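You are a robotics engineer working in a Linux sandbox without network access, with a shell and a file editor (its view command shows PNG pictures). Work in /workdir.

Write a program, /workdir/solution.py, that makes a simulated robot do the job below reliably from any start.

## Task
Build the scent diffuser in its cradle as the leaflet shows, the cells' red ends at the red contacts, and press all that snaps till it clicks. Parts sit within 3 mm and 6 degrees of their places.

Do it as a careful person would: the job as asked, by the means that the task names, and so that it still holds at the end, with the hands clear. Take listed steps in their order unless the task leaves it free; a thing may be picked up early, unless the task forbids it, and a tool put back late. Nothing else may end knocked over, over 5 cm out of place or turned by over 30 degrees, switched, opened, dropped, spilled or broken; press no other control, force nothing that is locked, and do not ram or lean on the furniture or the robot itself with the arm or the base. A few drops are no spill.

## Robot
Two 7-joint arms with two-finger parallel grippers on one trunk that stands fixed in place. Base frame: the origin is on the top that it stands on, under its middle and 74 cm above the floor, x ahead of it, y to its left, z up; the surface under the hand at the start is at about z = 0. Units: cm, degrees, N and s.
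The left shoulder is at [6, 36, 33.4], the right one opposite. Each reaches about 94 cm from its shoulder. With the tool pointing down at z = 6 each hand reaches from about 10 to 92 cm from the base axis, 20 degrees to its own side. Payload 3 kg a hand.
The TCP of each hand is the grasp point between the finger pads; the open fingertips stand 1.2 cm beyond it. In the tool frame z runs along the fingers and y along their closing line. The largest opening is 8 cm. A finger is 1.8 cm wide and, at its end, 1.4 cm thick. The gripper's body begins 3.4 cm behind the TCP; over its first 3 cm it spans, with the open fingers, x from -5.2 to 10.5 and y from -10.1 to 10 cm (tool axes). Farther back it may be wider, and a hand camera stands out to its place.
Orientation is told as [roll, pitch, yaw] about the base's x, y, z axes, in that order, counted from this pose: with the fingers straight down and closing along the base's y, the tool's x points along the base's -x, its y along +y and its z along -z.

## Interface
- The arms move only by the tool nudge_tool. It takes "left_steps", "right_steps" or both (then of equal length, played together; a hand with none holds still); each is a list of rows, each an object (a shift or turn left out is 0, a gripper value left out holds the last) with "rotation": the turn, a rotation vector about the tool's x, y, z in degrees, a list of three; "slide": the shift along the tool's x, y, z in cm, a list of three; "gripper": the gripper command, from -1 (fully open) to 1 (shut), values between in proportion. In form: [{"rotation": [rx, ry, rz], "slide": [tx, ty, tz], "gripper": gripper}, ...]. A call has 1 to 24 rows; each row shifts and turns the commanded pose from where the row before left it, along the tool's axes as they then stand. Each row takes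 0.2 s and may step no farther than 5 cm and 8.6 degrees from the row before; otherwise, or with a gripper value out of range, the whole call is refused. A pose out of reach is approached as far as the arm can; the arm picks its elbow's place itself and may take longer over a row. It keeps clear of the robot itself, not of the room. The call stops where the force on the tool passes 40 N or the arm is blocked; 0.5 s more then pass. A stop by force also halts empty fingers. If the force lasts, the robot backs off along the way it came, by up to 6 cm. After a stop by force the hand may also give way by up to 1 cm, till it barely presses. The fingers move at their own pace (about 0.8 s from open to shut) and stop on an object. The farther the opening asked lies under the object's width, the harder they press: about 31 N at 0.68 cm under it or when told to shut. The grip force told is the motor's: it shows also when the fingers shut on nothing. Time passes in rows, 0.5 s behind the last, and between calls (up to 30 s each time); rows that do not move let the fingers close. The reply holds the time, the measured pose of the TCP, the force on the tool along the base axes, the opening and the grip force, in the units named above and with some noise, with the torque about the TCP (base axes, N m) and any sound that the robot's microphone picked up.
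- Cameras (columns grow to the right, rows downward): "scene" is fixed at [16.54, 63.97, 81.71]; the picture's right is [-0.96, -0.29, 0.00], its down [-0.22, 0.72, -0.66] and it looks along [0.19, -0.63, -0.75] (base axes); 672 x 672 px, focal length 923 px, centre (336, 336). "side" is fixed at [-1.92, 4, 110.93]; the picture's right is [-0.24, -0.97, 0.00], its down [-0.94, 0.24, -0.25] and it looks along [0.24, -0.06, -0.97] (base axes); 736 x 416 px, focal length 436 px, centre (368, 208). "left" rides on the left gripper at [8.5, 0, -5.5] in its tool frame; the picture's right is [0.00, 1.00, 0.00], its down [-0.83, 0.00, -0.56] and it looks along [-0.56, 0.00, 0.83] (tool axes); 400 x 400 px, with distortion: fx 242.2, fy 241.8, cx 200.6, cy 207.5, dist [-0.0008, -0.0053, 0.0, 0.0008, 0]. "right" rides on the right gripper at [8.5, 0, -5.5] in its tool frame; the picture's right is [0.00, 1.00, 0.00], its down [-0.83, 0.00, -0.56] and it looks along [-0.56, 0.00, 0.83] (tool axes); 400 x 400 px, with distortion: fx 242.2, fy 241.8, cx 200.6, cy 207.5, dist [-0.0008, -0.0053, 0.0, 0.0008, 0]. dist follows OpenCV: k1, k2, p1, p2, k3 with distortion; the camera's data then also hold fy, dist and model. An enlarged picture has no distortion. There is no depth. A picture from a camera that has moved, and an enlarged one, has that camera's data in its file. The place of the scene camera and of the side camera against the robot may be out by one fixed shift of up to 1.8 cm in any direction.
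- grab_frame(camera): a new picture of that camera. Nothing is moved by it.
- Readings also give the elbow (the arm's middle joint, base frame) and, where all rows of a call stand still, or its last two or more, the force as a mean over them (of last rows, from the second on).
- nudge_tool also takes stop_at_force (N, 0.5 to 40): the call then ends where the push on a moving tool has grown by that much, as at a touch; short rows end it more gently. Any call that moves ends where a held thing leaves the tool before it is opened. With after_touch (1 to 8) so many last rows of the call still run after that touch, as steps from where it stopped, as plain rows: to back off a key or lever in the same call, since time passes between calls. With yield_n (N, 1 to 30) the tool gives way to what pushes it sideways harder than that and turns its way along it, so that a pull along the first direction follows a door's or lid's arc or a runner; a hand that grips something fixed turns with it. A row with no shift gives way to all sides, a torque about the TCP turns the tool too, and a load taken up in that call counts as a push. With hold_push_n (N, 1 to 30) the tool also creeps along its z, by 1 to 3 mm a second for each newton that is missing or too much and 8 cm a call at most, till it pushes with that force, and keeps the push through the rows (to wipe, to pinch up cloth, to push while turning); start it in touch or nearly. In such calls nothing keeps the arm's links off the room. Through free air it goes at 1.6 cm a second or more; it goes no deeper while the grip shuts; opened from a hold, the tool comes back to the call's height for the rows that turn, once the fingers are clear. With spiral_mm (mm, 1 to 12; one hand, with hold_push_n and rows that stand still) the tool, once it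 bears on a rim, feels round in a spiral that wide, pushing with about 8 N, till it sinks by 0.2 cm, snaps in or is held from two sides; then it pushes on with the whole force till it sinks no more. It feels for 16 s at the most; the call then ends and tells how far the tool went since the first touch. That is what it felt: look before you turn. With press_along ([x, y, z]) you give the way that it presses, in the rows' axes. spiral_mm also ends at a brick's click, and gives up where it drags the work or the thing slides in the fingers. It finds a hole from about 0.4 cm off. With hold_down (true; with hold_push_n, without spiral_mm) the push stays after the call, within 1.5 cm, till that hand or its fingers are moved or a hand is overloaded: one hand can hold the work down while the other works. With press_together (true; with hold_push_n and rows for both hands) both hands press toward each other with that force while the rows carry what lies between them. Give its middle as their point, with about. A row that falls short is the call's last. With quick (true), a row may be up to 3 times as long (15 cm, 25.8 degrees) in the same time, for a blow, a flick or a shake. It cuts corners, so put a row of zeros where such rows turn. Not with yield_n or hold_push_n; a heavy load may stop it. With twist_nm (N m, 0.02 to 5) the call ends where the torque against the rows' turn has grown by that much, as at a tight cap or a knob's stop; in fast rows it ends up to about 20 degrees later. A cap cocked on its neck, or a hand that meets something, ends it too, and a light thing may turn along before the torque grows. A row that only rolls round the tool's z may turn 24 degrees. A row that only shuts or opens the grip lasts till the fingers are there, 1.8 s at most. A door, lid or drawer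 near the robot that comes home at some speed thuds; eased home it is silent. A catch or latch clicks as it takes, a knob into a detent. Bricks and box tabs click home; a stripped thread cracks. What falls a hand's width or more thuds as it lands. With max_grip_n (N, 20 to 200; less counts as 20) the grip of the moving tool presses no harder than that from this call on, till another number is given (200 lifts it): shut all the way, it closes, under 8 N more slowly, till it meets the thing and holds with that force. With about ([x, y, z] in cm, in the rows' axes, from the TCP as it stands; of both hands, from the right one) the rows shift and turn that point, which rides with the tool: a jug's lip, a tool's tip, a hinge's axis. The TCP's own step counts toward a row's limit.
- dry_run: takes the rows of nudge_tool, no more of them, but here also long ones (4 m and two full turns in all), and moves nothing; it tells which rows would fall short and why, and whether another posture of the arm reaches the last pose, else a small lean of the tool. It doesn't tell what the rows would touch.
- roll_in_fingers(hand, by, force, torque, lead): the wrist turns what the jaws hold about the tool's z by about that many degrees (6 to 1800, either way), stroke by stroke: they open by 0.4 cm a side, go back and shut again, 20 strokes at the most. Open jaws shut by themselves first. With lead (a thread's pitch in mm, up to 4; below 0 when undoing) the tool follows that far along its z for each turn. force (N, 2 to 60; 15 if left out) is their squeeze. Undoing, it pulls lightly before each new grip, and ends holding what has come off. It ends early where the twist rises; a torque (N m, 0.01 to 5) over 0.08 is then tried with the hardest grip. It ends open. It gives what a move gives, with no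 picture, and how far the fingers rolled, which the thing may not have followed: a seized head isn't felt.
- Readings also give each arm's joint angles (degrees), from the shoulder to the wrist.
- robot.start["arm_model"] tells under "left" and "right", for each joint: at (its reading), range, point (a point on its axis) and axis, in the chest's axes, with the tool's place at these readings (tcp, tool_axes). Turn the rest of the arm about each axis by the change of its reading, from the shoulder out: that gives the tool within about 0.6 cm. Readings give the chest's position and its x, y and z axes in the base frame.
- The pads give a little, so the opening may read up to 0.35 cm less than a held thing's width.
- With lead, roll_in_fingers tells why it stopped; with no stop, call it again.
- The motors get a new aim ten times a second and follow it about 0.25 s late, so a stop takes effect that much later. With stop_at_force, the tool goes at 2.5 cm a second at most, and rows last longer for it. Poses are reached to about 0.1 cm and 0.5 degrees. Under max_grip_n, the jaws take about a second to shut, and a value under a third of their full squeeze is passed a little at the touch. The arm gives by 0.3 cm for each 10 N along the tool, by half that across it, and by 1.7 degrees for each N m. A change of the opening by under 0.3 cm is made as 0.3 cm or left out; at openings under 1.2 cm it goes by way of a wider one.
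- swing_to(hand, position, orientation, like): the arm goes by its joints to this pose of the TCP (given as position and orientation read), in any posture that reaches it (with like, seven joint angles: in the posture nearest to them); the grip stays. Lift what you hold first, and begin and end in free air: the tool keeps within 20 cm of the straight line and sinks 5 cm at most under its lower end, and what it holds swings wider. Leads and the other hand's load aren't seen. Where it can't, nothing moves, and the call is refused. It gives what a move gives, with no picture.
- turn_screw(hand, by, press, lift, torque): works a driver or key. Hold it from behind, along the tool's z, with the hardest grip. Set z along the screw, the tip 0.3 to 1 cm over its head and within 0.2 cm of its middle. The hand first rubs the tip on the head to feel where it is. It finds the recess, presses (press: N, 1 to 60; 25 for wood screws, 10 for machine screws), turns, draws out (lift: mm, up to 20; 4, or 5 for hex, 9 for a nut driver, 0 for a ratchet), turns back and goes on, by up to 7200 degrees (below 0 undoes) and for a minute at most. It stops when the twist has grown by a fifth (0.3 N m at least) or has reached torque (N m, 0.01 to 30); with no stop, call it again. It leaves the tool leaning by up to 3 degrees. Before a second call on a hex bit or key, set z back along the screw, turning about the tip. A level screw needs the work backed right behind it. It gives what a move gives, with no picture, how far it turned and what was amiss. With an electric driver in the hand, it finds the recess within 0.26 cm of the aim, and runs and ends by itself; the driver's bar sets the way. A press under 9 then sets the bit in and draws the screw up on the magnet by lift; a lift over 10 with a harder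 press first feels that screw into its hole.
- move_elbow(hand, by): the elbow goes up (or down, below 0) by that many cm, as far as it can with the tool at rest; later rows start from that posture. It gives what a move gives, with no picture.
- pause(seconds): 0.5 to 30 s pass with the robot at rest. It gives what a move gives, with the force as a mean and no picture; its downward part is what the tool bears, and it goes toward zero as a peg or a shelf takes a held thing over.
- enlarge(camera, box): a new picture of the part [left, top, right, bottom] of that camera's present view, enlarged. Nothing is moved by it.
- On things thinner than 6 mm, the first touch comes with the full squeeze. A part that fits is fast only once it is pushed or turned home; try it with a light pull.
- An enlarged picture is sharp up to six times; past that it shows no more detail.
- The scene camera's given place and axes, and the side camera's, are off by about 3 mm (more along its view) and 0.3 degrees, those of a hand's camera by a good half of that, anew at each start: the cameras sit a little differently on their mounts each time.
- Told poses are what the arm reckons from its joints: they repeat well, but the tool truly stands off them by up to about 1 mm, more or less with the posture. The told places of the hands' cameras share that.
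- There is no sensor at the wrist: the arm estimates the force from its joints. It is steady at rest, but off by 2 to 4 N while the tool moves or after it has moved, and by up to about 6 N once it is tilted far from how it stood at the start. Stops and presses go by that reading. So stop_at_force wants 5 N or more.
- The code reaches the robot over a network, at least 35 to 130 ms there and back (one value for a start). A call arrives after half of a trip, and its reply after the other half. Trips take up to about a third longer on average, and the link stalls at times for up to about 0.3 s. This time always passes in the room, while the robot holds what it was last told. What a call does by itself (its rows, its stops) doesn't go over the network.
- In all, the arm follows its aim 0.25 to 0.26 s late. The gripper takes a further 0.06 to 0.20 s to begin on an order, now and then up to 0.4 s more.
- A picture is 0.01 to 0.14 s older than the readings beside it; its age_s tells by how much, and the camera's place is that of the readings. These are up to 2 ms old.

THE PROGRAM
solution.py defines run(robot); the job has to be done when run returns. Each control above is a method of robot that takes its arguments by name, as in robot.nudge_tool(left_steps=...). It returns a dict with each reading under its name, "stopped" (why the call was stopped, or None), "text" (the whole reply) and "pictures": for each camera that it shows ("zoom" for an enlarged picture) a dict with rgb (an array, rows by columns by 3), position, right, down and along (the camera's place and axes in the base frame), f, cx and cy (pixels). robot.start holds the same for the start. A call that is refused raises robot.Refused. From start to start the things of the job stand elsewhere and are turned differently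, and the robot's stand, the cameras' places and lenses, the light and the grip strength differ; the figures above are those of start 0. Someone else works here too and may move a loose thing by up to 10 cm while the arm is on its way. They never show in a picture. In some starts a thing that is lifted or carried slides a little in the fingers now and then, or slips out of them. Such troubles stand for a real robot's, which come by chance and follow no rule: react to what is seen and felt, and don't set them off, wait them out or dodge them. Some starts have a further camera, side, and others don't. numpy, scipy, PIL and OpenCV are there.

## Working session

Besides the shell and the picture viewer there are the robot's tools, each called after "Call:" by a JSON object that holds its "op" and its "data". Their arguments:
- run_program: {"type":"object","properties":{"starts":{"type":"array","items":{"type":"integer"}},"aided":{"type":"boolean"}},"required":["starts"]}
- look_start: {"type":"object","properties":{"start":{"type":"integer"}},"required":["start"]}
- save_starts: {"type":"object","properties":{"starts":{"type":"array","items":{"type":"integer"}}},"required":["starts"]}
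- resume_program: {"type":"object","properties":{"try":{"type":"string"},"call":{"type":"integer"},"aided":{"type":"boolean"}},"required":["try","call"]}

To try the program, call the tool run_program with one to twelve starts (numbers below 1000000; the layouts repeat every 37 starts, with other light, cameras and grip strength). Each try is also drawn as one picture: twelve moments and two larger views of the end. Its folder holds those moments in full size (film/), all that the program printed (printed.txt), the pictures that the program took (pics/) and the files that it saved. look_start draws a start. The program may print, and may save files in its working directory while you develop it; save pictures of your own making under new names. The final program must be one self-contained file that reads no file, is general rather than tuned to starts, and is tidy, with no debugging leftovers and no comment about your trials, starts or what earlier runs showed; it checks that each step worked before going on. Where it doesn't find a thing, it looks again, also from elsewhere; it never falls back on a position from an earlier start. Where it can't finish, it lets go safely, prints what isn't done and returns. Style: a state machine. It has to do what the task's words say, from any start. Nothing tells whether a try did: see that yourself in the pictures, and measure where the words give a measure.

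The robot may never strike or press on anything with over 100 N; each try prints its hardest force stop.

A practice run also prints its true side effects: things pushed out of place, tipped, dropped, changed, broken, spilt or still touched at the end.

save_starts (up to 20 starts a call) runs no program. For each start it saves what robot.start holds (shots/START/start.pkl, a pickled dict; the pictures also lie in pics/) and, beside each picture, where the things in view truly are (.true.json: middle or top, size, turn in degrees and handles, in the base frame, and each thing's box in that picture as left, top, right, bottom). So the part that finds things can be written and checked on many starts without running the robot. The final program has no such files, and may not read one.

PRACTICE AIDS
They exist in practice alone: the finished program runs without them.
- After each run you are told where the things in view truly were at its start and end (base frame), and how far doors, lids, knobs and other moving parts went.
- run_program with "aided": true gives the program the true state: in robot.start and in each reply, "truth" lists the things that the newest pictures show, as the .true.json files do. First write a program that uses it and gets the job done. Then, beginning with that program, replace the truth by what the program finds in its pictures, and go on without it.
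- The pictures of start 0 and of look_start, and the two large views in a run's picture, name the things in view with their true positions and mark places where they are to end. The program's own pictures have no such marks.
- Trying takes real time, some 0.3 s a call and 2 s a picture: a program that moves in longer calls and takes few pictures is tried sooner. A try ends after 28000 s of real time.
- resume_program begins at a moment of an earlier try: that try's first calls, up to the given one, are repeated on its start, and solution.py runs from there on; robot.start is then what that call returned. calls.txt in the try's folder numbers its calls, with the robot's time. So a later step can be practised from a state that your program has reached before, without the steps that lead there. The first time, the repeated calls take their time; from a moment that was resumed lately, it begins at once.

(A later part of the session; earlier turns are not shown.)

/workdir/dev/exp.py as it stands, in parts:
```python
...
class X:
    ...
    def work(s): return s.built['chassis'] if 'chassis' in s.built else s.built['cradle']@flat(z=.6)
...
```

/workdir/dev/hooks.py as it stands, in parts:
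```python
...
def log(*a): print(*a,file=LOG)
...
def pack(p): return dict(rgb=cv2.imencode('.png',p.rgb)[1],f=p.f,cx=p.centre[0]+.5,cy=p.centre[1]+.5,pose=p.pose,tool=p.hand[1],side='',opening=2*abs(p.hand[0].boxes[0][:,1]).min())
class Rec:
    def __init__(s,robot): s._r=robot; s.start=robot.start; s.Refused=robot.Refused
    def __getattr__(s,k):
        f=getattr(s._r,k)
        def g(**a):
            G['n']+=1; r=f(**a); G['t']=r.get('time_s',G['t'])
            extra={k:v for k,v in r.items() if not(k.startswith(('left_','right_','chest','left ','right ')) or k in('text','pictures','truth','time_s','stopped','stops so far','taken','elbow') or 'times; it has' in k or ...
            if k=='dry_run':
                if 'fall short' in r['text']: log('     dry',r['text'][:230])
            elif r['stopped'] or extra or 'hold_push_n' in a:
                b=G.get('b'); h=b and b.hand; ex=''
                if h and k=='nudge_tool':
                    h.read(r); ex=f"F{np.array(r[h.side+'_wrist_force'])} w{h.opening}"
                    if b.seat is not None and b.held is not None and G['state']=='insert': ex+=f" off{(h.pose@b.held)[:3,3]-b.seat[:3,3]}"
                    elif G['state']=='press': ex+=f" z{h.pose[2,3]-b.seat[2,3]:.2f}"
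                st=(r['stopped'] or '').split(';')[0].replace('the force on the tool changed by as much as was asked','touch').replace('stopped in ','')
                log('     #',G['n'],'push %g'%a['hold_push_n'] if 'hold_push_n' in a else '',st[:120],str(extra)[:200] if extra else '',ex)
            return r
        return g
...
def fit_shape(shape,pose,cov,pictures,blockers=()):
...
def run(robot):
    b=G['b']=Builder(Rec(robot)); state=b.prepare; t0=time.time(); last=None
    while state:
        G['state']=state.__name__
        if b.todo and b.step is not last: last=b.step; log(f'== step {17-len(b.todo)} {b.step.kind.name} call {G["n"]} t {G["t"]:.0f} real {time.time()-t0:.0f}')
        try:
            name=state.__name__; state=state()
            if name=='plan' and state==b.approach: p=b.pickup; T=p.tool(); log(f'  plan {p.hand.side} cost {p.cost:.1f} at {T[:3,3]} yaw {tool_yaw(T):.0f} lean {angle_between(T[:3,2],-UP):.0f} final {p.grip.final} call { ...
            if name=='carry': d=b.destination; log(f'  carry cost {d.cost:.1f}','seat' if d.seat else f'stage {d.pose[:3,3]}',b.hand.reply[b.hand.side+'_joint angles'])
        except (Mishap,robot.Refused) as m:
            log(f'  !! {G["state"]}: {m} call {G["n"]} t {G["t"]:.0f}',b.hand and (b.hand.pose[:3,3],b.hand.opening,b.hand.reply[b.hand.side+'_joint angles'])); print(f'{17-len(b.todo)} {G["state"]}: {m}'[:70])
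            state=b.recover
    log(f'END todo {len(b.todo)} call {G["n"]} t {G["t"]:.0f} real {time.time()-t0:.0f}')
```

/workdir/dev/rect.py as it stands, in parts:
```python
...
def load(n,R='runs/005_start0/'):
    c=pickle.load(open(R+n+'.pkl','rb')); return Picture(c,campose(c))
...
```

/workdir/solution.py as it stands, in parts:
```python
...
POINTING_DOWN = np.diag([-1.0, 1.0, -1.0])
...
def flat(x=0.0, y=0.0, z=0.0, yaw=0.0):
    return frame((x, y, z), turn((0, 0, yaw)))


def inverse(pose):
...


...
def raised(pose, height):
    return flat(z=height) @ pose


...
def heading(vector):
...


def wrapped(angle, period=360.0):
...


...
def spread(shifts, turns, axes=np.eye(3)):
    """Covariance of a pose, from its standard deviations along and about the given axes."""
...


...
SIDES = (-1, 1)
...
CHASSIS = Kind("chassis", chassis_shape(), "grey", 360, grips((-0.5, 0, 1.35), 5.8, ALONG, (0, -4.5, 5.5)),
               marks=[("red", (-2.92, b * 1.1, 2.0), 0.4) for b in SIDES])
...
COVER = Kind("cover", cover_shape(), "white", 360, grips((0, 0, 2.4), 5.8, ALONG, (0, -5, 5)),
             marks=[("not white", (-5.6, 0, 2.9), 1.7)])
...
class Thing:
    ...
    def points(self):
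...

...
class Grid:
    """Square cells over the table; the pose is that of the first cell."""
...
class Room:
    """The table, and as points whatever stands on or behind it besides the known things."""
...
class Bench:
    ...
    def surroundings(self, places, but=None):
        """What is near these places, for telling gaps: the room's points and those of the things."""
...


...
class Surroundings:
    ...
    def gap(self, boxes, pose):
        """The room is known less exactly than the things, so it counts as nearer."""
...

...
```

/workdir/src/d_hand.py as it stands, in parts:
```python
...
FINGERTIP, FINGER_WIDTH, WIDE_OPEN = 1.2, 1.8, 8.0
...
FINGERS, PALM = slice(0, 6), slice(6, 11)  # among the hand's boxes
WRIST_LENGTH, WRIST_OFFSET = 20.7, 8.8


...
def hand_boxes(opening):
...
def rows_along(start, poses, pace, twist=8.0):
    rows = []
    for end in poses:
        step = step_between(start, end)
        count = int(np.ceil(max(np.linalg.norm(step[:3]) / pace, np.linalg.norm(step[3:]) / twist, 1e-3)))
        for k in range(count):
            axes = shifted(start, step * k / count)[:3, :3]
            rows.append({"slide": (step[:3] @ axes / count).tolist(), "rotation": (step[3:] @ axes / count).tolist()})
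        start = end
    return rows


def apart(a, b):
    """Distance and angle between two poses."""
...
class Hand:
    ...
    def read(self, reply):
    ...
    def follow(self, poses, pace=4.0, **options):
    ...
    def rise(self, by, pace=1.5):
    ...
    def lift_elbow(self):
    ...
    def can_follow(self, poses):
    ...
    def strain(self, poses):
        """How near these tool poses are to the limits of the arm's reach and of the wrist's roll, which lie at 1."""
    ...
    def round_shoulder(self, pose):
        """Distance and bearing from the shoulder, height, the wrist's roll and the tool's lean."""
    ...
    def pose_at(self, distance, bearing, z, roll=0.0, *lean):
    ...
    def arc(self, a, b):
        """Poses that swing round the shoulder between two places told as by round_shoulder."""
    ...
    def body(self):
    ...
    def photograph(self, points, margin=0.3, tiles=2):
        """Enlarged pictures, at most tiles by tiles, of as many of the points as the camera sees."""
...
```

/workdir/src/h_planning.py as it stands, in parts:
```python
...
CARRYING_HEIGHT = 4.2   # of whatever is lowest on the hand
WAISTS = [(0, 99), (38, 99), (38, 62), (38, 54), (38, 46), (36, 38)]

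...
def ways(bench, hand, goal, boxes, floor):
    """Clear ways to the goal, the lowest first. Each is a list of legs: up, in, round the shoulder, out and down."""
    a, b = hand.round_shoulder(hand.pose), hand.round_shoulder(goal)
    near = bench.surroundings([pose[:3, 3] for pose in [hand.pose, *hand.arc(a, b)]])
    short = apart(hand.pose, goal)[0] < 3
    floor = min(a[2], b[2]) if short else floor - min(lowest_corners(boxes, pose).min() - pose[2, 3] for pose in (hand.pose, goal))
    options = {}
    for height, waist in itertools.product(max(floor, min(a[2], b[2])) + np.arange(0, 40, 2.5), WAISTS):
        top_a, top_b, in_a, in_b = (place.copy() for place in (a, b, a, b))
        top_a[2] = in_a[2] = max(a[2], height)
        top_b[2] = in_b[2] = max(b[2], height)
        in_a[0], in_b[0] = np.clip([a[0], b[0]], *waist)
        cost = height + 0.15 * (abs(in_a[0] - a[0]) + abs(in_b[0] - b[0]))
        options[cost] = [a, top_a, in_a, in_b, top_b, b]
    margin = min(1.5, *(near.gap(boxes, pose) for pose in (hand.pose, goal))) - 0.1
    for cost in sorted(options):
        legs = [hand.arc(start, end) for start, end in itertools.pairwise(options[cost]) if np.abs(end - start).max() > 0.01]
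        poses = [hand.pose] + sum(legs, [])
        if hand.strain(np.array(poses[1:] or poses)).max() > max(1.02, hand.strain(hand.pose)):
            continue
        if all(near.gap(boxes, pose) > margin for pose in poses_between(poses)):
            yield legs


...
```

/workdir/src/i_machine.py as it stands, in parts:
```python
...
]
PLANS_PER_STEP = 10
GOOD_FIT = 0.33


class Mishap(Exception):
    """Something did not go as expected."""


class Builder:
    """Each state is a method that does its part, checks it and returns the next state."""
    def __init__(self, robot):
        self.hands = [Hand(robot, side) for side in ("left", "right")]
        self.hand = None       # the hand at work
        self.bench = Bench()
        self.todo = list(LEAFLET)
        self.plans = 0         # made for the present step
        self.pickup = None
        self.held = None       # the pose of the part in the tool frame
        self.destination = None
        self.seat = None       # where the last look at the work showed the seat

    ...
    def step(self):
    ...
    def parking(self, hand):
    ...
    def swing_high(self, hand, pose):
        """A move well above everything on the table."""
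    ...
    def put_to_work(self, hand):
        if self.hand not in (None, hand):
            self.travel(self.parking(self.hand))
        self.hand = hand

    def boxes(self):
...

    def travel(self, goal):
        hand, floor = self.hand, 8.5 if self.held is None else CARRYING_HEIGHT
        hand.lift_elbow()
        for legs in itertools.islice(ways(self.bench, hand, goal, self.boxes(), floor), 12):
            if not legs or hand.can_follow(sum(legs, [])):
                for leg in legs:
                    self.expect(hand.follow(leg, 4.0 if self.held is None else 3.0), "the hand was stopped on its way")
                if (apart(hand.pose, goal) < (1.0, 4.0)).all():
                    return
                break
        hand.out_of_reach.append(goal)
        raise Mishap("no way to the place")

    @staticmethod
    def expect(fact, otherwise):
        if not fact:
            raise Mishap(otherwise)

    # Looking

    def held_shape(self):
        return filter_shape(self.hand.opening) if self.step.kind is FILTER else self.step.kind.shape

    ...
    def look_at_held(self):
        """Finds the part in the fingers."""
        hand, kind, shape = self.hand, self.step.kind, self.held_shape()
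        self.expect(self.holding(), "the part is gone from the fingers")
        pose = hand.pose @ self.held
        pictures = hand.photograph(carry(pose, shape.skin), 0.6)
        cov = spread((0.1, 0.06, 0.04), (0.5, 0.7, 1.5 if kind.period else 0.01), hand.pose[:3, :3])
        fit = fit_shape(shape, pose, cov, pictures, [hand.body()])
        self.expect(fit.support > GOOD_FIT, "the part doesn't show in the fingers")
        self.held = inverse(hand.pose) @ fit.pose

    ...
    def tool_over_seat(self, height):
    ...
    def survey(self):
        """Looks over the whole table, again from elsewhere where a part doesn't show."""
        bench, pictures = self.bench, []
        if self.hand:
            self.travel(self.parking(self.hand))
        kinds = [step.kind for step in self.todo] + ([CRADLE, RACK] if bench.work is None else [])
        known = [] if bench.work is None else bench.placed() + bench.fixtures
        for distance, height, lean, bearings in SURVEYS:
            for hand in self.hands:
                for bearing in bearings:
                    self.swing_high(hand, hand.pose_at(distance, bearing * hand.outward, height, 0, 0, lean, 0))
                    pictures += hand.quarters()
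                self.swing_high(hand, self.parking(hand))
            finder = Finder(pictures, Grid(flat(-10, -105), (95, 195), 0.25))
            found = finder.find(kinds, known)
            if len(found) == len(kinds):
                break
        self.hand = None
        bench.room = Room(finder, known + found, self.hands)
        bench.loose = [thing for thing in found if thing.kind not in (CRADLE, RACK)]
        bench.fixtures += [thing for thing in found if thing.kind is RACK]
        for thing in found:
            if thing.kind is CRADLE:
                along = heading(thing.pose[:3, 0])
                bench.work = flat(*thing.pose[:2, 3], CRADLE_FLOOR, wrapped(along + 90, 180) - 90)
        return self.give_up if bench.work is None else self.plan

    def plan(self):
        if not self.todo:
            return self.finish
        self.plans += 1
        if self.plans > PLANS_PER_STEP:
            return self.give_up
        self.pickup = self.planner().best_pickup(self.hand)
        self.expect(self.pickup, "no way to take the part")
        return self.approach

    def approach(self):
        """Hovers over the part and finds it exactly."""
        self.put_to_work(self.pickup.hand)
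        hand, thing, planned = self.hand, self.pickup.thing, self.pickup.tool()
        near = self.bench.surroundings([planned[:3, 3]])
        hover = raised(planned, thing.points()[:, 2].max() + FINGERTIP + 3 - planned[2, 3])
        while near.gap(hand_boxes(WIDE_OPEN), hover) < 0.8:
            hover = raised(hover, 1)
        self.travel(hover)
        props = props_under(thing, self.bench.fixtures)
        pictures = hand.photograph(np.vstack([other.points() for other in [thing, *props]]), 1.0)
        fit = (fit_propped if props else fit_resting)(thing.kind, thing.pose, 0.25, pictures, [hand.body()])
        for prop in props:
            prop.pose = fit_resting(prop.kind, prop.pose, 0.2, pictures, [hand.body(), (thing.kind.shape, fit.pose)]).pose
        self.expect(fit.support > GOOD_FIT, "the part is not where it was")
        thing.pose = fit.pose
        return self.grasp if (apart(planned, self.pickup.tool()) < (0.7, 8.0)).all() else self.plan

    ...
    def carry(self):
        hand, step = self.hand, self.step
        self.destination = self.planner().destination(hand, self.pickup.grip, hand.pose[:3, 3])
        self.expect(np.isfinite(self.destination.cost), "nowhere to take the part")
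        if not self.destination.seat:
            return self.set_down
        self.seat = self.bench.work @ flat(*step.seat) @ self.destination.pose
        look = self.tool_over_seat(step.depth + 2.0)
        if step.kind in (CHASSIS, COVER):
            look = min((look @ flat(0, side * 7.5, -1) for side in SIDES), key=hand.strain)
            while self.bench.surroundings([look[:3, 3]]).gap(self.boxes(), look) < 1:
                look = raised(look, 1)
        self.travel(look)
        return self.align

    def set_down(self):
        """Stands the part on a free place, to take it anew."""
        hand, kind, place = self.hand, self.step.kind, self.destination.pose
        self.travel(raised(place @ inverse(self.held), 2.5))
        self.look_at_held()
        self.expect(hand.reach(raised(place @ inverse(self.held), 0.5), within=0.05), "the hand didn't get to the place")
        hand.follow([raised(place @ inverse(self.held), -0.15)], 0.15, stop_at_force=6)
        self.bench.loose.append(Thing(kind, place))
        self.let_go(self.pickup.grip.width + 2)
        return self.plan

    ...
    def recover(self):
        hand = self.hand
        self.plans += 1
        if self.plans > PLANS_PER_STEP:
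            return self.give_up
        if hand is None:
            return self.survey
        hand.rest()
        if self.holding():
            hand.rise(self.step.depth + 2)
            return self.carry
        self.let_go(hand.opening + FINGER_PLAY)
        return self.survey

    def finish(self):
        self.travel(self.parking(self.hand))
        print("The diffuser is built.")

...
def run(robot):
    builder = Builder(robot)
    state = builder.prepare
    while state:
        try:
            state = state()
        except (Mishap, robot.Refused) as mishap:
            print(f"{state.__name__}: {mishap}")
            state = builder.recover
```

View /workdir/runs/004_start0/leaf.png

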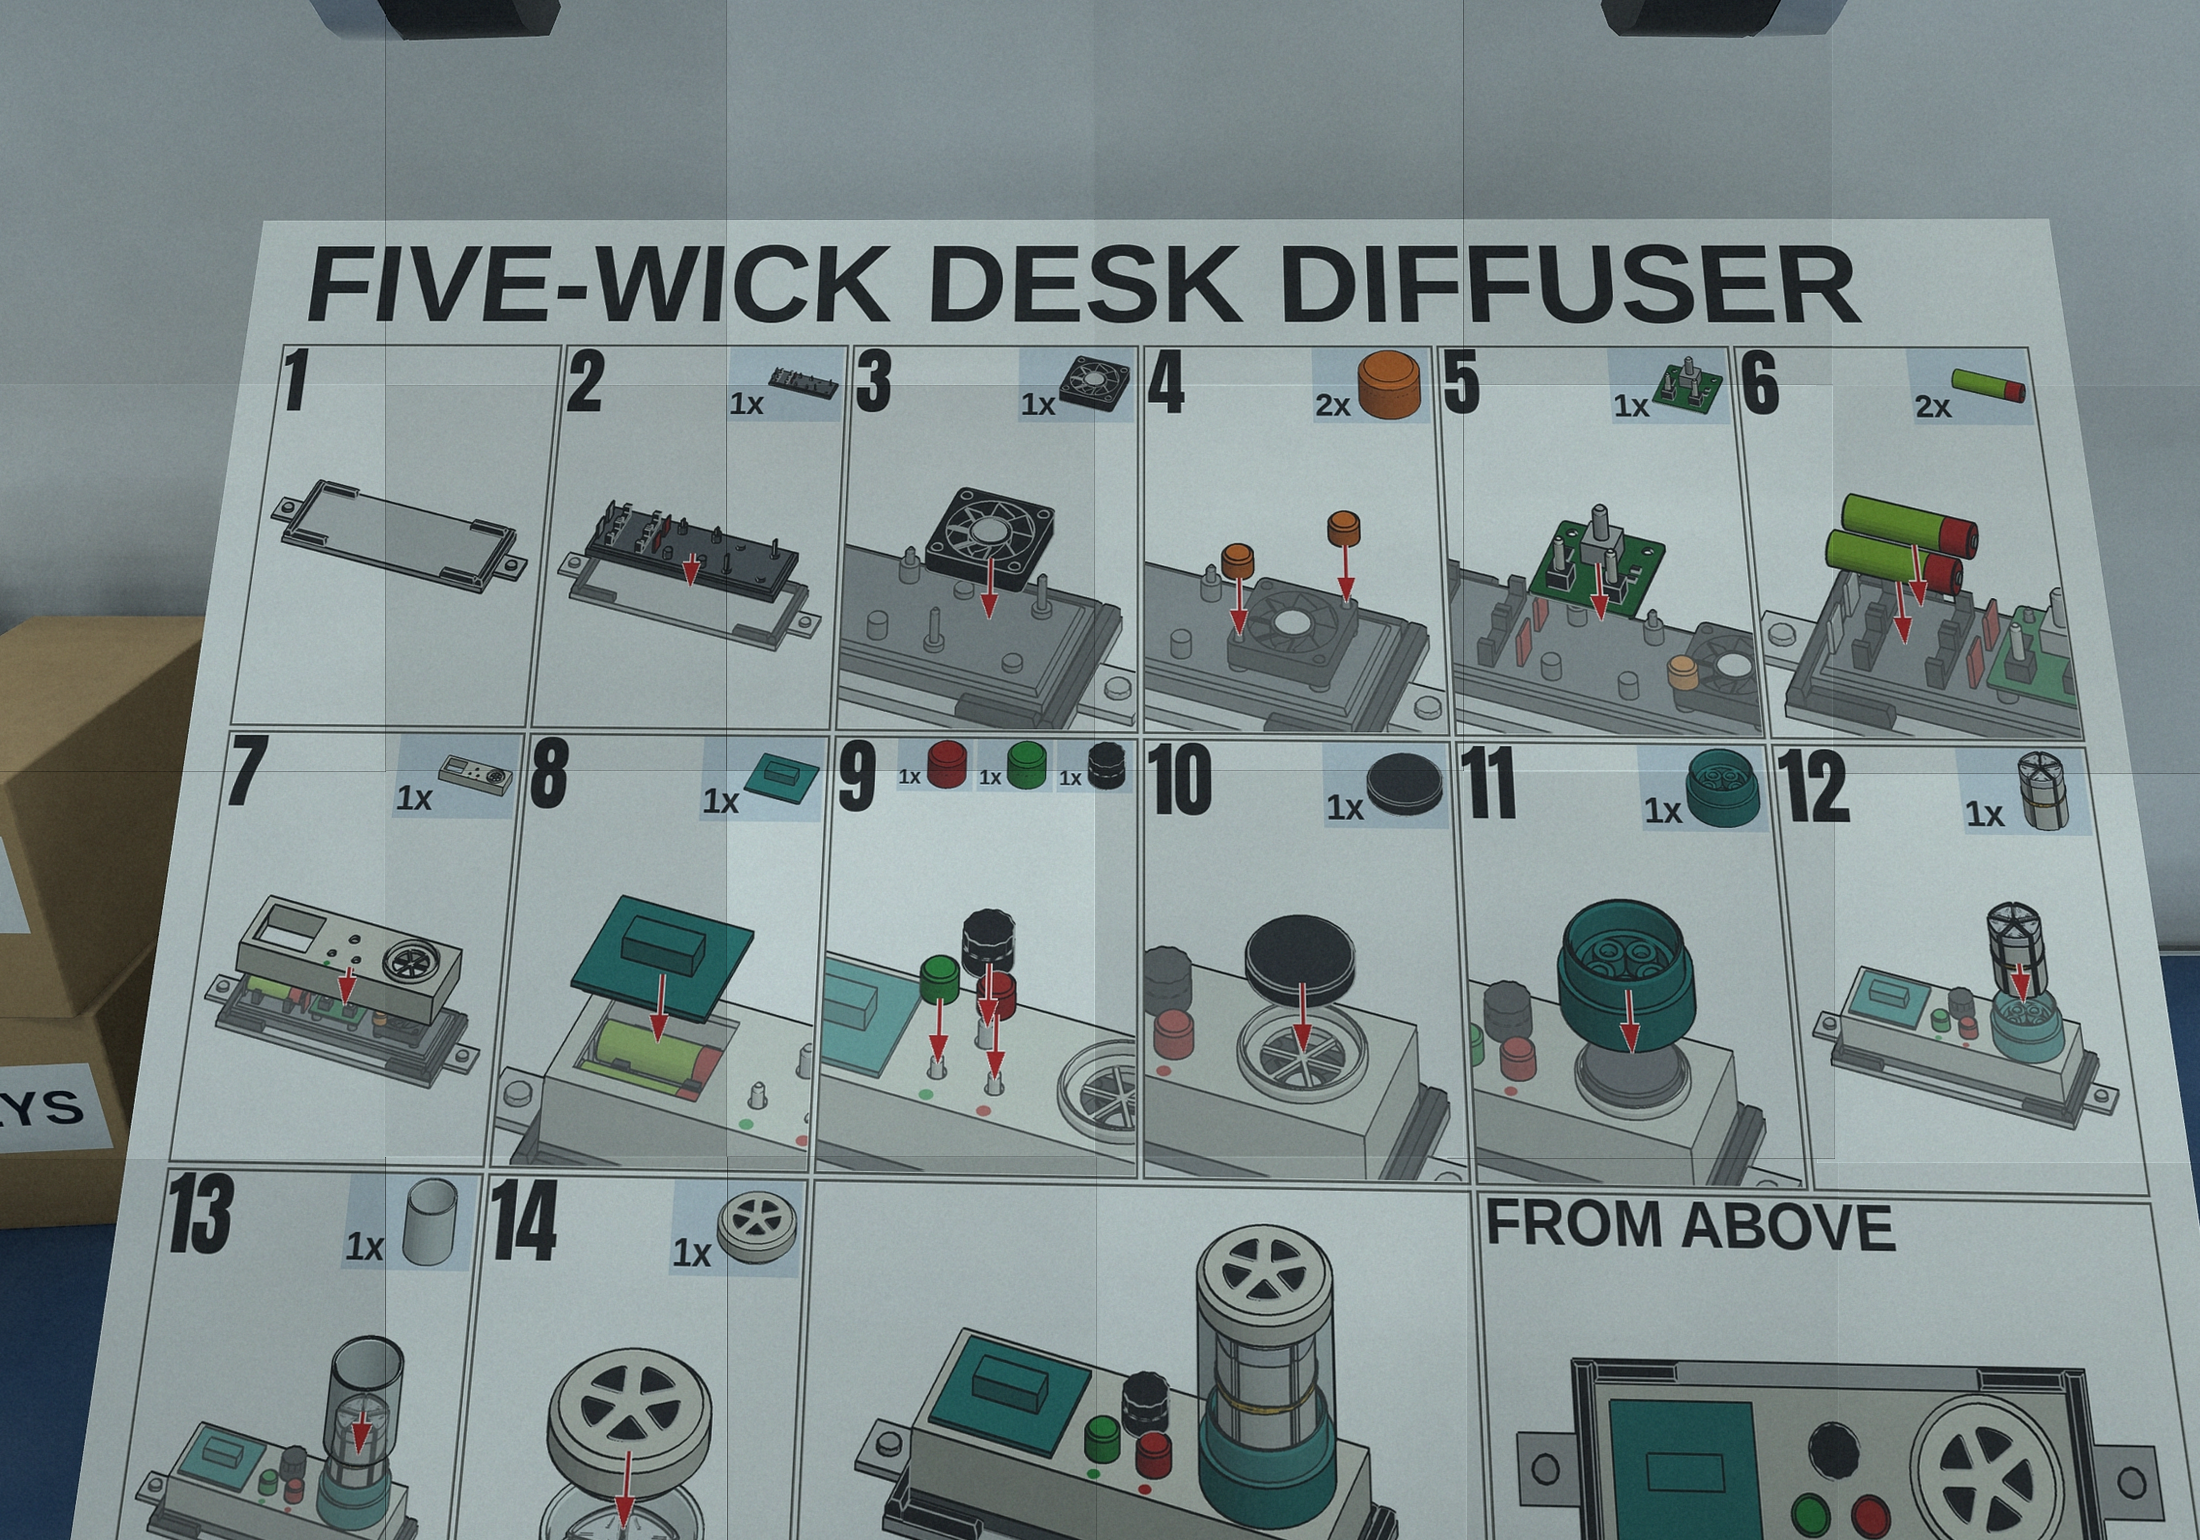

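```bash
cd /workdir && cp -r src old/src_ctx4 && python - <<'E'
import re
p='src/i_machine.py'; s=open(p).read()
s=s.replace('''PLANS_PER_STEP = 10
GOOD_FIT = 0.33


class Mishap(Exception):
    """Something did not go as expected."""
''','''PATIENCE = 48   # for one step; a plan uses up 1 of it and a mishap 4
GOOD_FIT = 0.33


class Mishap(Exception):
    """Something did not go as expected."""


class NoWay(Mishap):
    """The arm can't get to a place; nothing has changed on the table."""
''')
s=s.replace("self.plans = 0         # made for the present step","self.patience = PATIENCE")
s=s.replace('''            self.travel(self.parking(self.hand))
        self.hand = hand
''','''            self.park()
        self.hand = hand

    def park(self):
        """Takes the hand at work out of the way, with its arm in an easy posture."""
        hand, place = self.hand, self.parking(self.hand)
        try:
            self.travel([place])
        except NoWay:
            hand.rise(place[2, 3] - 10 - hand.pose[2, 3], 3.0)
            self.swing_high(hand, place)
        hand.unwind(place)
''')
s=s.replace(s[s.index("    def travel(self, goal):"):s.index("    @staticmethod\n    def expect")],'''    def travel(self, goals, then=()):
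        """Goes to the first of the goals that has a clear way, and from which the arm could go on through then."""
        hand, floor = self.hand, 8.5 if self.held is None else CARRYING_HEIGHT
        hand.lift_elbow()
        for goal in goals:
            for legs in itertools.islice(ways(self.bench, hand, goal, self.boxes(), floor), 0, 30, 5):
                if hand.can_follow([hand.pose, *sum(legs, []), *then]):
                    for leg in legs:
                        self.expect(hand.follow(leg, 4.0 if self.held is None else 3.0), "the hand was stopped on its way")
                    if (apart(hand.pose, goal) < (1.0, 4.0)).all():
                        return
                    break
        hand.out_of_reach += then[-1:]
        raise NoWay("no way to the place")

''')
s=s.replace('''        pictures = hand.photograph(carry(pose, shape.skin), 0.6)
        cov = spread((0.1, 0.06, 0.04), (0.5, 0.7, 1.5 if kind.period else 0.01), hand.pose[:3, :3])
        fit = fit_shape(shape, pose, cov, pictures, [hand.body()])
''','''        pictures = hand.photograph(carry(pose, shape.skin), 1.0)
        spin = 1.5 if kind.period else 0.01
        firm, slid = (fit_shape(shape, pose, spread(shifts, turns, hand.pose[:3, :3]), pictures, [hand.body()])
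                      for shifts, turns in [((0.1, 0.06, 0.04), (0.5, 0.7, spin)), ((0.4, 0.06, 0.4), (0.7, 8, spin))])
        fit = slid if slid.support > firm.support + 0.05 else firm
''')
s=s.replace('''        if self.hand:
            self.travel(self.parking(self.hand))
''','''        if self.hand:
            self.park()
''')
s=s.replace('''        self.plans += 1
        if self.plans > PLANS_PER_STEP:
            return self.give_up
        self.pickup''','''        self.patience -= 1
        if self.patience < 0:
            return self.give_up
        self.pickup''')
s=s.replace("self.travel(hover)","self.travel([hover], [planned])")
s=s.replace('''        look = self.tool_over_seat(step.depth + 2.0)
        if step.kind in (CHASSIS, COVER):
            look = min((look @ flat(0, side * 7.5, -1) for side in SIDES), key=hand.strain)
            while self.bench.surroundings([look[:3, 3]]).gap(self.boxes(), look) < 1:
                look = raised(look, 1)
        self.travel(look)
''','''        over = self.tool_over_seat(step.depth + 2.0)
        looks = [over]
        if step.kind in (CHASSIS, COVER):
            beside = [self.clear_above(over @ flat(0, side * 7.5, -1), 1.0) for side in SIDES]
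            looks = sorted(beside, key=lambda look: look[2, 3] / 10 + hand.strain(look))
        self.travel(looks, [over, self.tool_over_seat(step.let_go)])
''')
s=s.replace('''        near = self.bench.surroundings([planned[:3, 3]])
        hover = raised(planned, thing.points()[:, 2].max() + FINGERTIP + 3 - planned[2, 3])
        while near.gap(hand_boxes(WIDE_OPEN), hover) < 0.8:
            hover = raised(hover, 1)
''','''        hover = self.clear_above(raised(planned, thing.points()[:, 2].max() + FINGERTIP + 3 - planned[2, 3]), 0.8)
''')
s=s.replace('''    def travel(self, goals''','''    def clear_above(self, pose, margin):
        """The lowest pose, from this one up, that has the margin round the hand; else the one with most room."""
        near, poses = self.bench.surroundings([pose[:3, 3]]), [raised(pose, height) for height in range(12)]
        return max(poses, key=lambda pose: min(near.gap(self.boxes(), pose), margin))

    def travel(self, goals''')
s=s.replace("self.travel(raised(place @ inverse(self.held), 2.5))","self.travel([raised(place @ inverse(self.held), 2.5)], [place @ inverse(self.held)])")
s=s.replace("        self.plans = 0\n        return self.plan","        self.patience = PATIENCE\n        return self.plan")
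s=s.replace('''        hand = self.hand
        self.plans += 1
        if self.plans > PLANS_PER_STEP:
            return self.give_up
        if hand is None:''','''        hand = self.hand
        if hand is None:''')
s=s.replace('''    def finish(self):
        self.travel(self.parking(self.hand))''','''    def after(self, mishap):
        """The state that deals with the mishap."""
        self.patience -= 1 if isinstance(mishap, NoWay) else 4
        if self.patience < 0:
            return self.give_up
        if isinstance(mishap, NoWay):
            return self.plan if self.held is None else self.carry
        return self.recover

    def finish(self):
        self.park()''')
s=s.replace("state = builder.recover","state = builder.after(mishap)")
open(p,'w').write(s)

p='src/d_hand.py'; s=open(p).read()
s=s.replace('''    # Reach
''','''    def unwind(self, pose):
        """Brings the arm back to its easy posture, at a pose high in free air."""
        easy = np.array([heading(pose[:2, 3] - self.shoulder[:2]), *EASY_POSTURE])
        if np.abs(self.reply[f"{self.side}_joint angles"] - easy).max() > 35:
            orientation = Rotation.from_matrix(pose[:3, :3] @ POINTING_DOWN).as_euler("xyz", degrees=True)
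            self.read(self.robot.swing_to(hand=self.side, position=pose[:3, 3].tolist(),
                                          orientation=orientation.tolist(), like=easy.tolist()))

    # Reach
''')
s=s.replace("WRIST_LENGTH, WRIST_OFFSET = 20.7, 8.8","WRIST_LENGTH, WRIST_OFFSET = 20.7, 8.8\nEASY_POSTURE = (-32, 0, 135, 0, 77, 0)      # the joints after the first, with the tool pointing down")
open(p,'w').write(s)

p='src/h_planning.py'; s=open(p).read()
s=s.replace('''    for height, waist in itertools.product(max(floor, min(a[2], b[2])) + np.arange(0, 40, 2.5), WAISTS):
        top_a, top_b, in_a, in_b = (place.copy() for place in (a, b, a, b))
        top_a[2] = in_a[2] = max(a[2], height)
        top_b[2] = in_b[2] = max(b[2], height)
        in_a[0], in_b[0] = np.clip([a[0], b[0]], *waist)
        cost = height + 0.15 * (abs(in_a[0] - a[0]) + abs(in_b[0] - b[0]))
        options[cost] = [a, top_a, in_a, in_b, top_b, b]
''','''    for front, waist in itertools.product(FRONTS, WAISTS):
        hubs = [hand.round_shoulder(flat(x=max(0, front - pose[0, 3])) @ pose) for pose in (hand.pose, goal)]
        detour = 0
        for hub, pose in zip(hubs, (hand.pose, goal)):
            hub[0] = np.clip(hub[0], *waist)
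            detour += apart(hand.pose_at(*hub), pose)[0]
        for height in max(floor, min(a[2], b[2])) + np.arange(0, 40, 2.5):
            tops = np.array([a, *hubs, b])
            tops[:, 2] = np.maximum(tops[:, 2], height)
            options[round(height + 0.15 * detour, 3)] = [a, *tops, b]
''')
s=s.replace('''WAISTS = [(0, 99), (38, 99), (38, 62), (38, 54), (38, 46), (36, 38)]''','''WAISTS = [(0, 99), (38, 99), (38, 62), (38, 54), (38, 46), (36, 38)]   # distances from the shoulder on a way
FRONTS = (-99, 26, 34)                                                 # and how far ahead of the trunk it keeps''')
s=s.replace("near = bench.surroundings([pose[:3, 3] for pose in [hand.pose, *hand.arc(a, b)]])","near = bench.surroundings([(max(FRONTS), goal[1, 3], 0)] + [pose[:3, 3] for pose in [hand.pose, *hand.arc(a, b)]])")
open(p,'w').write(s)

p='dev/hooks.py'; s=open(p).read()
s=s.replace("            return r\n        return g","            watch(r,k)\n            return r\n        return g")
s=s.replace("class Rec:",'''TN={'diffuser chassis':'chassis','small fan':'fan','battery cell':'cell','diffuser cover':'cover','scented tube bundle':'tube bundle'}
SEEN={}
def tr(t): return f"{np.array(t['centre'])} y{t.get('yaw')} t{t.get('tilt')}"
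def watch(r,call):
    b=G.get('b'); T=r.get('truth')
    if not T or not b: return
    h=b.hand; names={}
    for t in T: names.setdefault(TN.get(t['name'],t['name']),[]).append(t)
    G['truth']=names; mine=None
    if h and h.side+'_position' in r: h.read(r)
    if h and b.todo and b.held is not None and b.step.kind.name in names:
        mine=min(names[b.step.kind.name],key=lambda t:np.linalg.norm(t['centre']-h.pose[:3,3]))
        loc=carry(inverse(h.pose),mine['centre'])
        if call=='nudge_tool':
            if G.get('loc') is not None and np.linalg.norm(loc-G['loc'])>.24: log(f"     ~ slid #{G['n']} t{G['t']:.1f} (held {G['t']-G['t0']:.1f}s) {G['state']} {G['loc']} -> {loc} {tr(mine)} w{h.opening} tcp{h.pose[:3,3]}"); G['loc']=loc
            if G.get('loc') is None: G['loc']=loc; G['t0']=G['t']
    elif b.held is None: G['loc']=None
    for n,ts in names.items():
        old=SEEN.setdefault(n,[])
        for t in ts:
            if 'centre' not in t: continue
            c=np.array(t['centre']); full=len(old)>=(2 if n in('cell','fan retainer') else 1)
            d=[np.linalg.norm(c-o['centre']) for o in old]
            if not full and min(d,default=9)>1: old.append(t); continue
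            k=int(np.argmin(d))
            if t is mine: k=int(np.argmin([np.linalg.norm(h.pose[:3,3]-o['centre'])-99*o.get('mine',0) for o in old])); old[k]=dict(t,mine=1)
            elif old[k].get('mine'): old[k]=t
            elif d[k]>.45: log(f"     ~ moved #{G['n']} {G['state']} {n} {tr(old[k])} -> {tr(t)}"); old[k]=t
def told(b,name,at):
    ts=G.get('truth',{}).get(name)
    if not ts: return ''
    t=min(ts,key=lambda t:np.linalg.norm(t['centre']-at))
    return f"{carry(inverse(b.bench.work),t['centre'])} y{wrapped(t['yaw']-heading(b.bench.work[:3,0])):.0f} t{t['tilt']}"
def dump(b):
    B=b.bench; L=lambda ts:[(t.kind.name,t.pose) for t in ts]; R=B.room
    pickle.dump(dict(todo=len(b.todo),work=B.work,loose=L(B.loose),fixtures=L(B.fixtures),built=L(B.built),room=(R.grid.pose,R.grid.cell,R.grid.size,R.bare,R.points.astype(np.float32)),hand=b.hand and b.hand.side,
        hands=[{k:v for k,v in vars(h).items() if k not in('robot','reply')} for h in b.hands],start={k:START[k] for k in('chest position','arm_model')}),open(f"state_{G['n']}.pkl",'wb'))
def restore(robot,path):
    D=pickle.load(open(path,'rb')); K={k.name:k for k in globals().values() if isinstance(k,Kind)}; L=lambda ts:[Thing(K[n],p) for n,p in ts]
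    r=Rec(robot); r.start=dict(robot.pause(seconds=.5),**D['start'],pictures={h['side']:h['lens'] for h in D['hands']}); START.update(D['start']); b=Builder(r); B=b.bench
    for h,d in zip(b.hands,D['hands']): vars(h).update(d); h.read(r.start); b.hand=h if h.side==D['hand'] else b.hand
    b.todo=b.todo[17-D['todo']:]; B.work,B.loose,B.fixtures,B.built=D['work'],L(D['loose']),L(D['fixtures']),L(D['built'])
    R=B.room=Room.__new__(Room); R.grid=Grid.__new__(Grid); R.grid.pose,R.grid.cell,R.grid.size,R.bare,R.points=D['room']
    return b
START={}
class Rec:''')
s=s.replace("    b=G['b']=Builder(Rec(robot)); state=b.prepare; t0=time.time(); last=None\n","    START.update(robot.start); b=G['b']=restore(robot,RESUME) if RESUME else Builder(Rec(robot)); state=b.plan if RESUME else b.prepare; t0=time.time(); last=None\n    if 'patch' in globals(): state=patch(b) or state\n")
s=s.replace("            name=state.__name__; state=state()\n","            name=state.__name__; kn=b.todo and b.step.kind.name\n            if name=='plan': dump(b)\n            state=state()\n            if name in('check','set_down'): log('    TRUE',kn,told(b,kn,b.hand.pose[:3,3]),'clicked' if b.hand.clicked else '')\n")
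s=s.replace("state=b.recover","state=b.after(m)")
s=s.replace("print(f'{17-len(b.todo)} {G[\"state\"]}: {m}'[:70])","")
s=s.replace("if 'fall short' in r['text']: log('     dry',r['text'][:230])","if 'fall short' in r['text']: log('     dry',len(list(a.values())[0]),r['text'].split('short: ')[1].split('; no clear')[0][:120])")
s=s.replace("real {time.time()-t0:.0f}')\n","real {time.time()-t0:.0f}')\n") 
s+="    import resource; log('cpu',time.process_time(),'MB',resource.getrusage(0).ru_maxrss//1024)\n"
open(p,'w').write(s)
E
cat > build.sh <<'E'
#!/bin/bash
# build.sh final | build.sh [state.pkl [patch.py]]
cd /workdir
if [ "$1" = final ]; then cat src/*.py > solution.py; else
(cat src/*.py | sed 's/^        print(f"{step.kind.name}: in place")//'; echo "RESUME='${1:+/workdir/$1}'"; cat dev/hooks.py $2) > solution.py; fi
python -m py_compile solution.py && wc -l solution.py
E
./build.sh && sed -n 1,200p dev/t_plan.py && python -c "
import pickle;A=pickle.load(open('tmp/allt.pkl','rb'))
print(sorted({t['name'] for k in A for t in A[k]}))"
```

```text
1851 solution.py
from t_room import *
def sim(s):
    b=bench_of(s); at=None; out=[]; t0=time.time()
    for step in LEAFLET:
        txt=step.kind.name[:4]+':'
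        for k in range(4):
            P=Planner(b,HANDS,step); p=P.best_pickup(at)
            if p is None: txt+='NONE'; b.loose.remove([t for t in b.loose if t.kind is step.kind][0]); d=Destination(0,np.eye(4),True); break
            at=p.hand; b.loose.remove(p.thing); d=Planner(b,HANDS,step).destination(p.hand,p.grip,p.thing.pose[:3,3]); lean=angle_between(p.tool()[:3,2],-UP)
            txt+=f'{p.hand.side[0]}{p.cost:.1f}'+(f'/{lean:.0f}d' if lean>3 else '')+(f'>{d.cost:.1f}' if d.seat else f'~{d.cost-5:.1f},')
            if d.seat: break
            b.loose.append(Thing(step.kind,d.pose))
        b.built.append(Thing(step.kind,flat(*step.seat)@d.pose)); out.append(txt)
    return f'{s} {time.time()-t0:.0f}s '+' '.join(out)
if __name__=='__main__':
    from multiprocessing import Pool
    with Pool(2) as P: print('\n'.join(P.map(sim,[int(a) for a in sys.argv[1:]] or STARTS)))
['battery cell', 'battery hatch', 'circuit board', 'clear sleeve', 'diffuser chassis', 'diffuser cover', 'fan retainer', 'filter pad', 'green key cap', 'red key cap', 'scented tube bundle', 'small fan', 'speed knob', 'turret cup']
```

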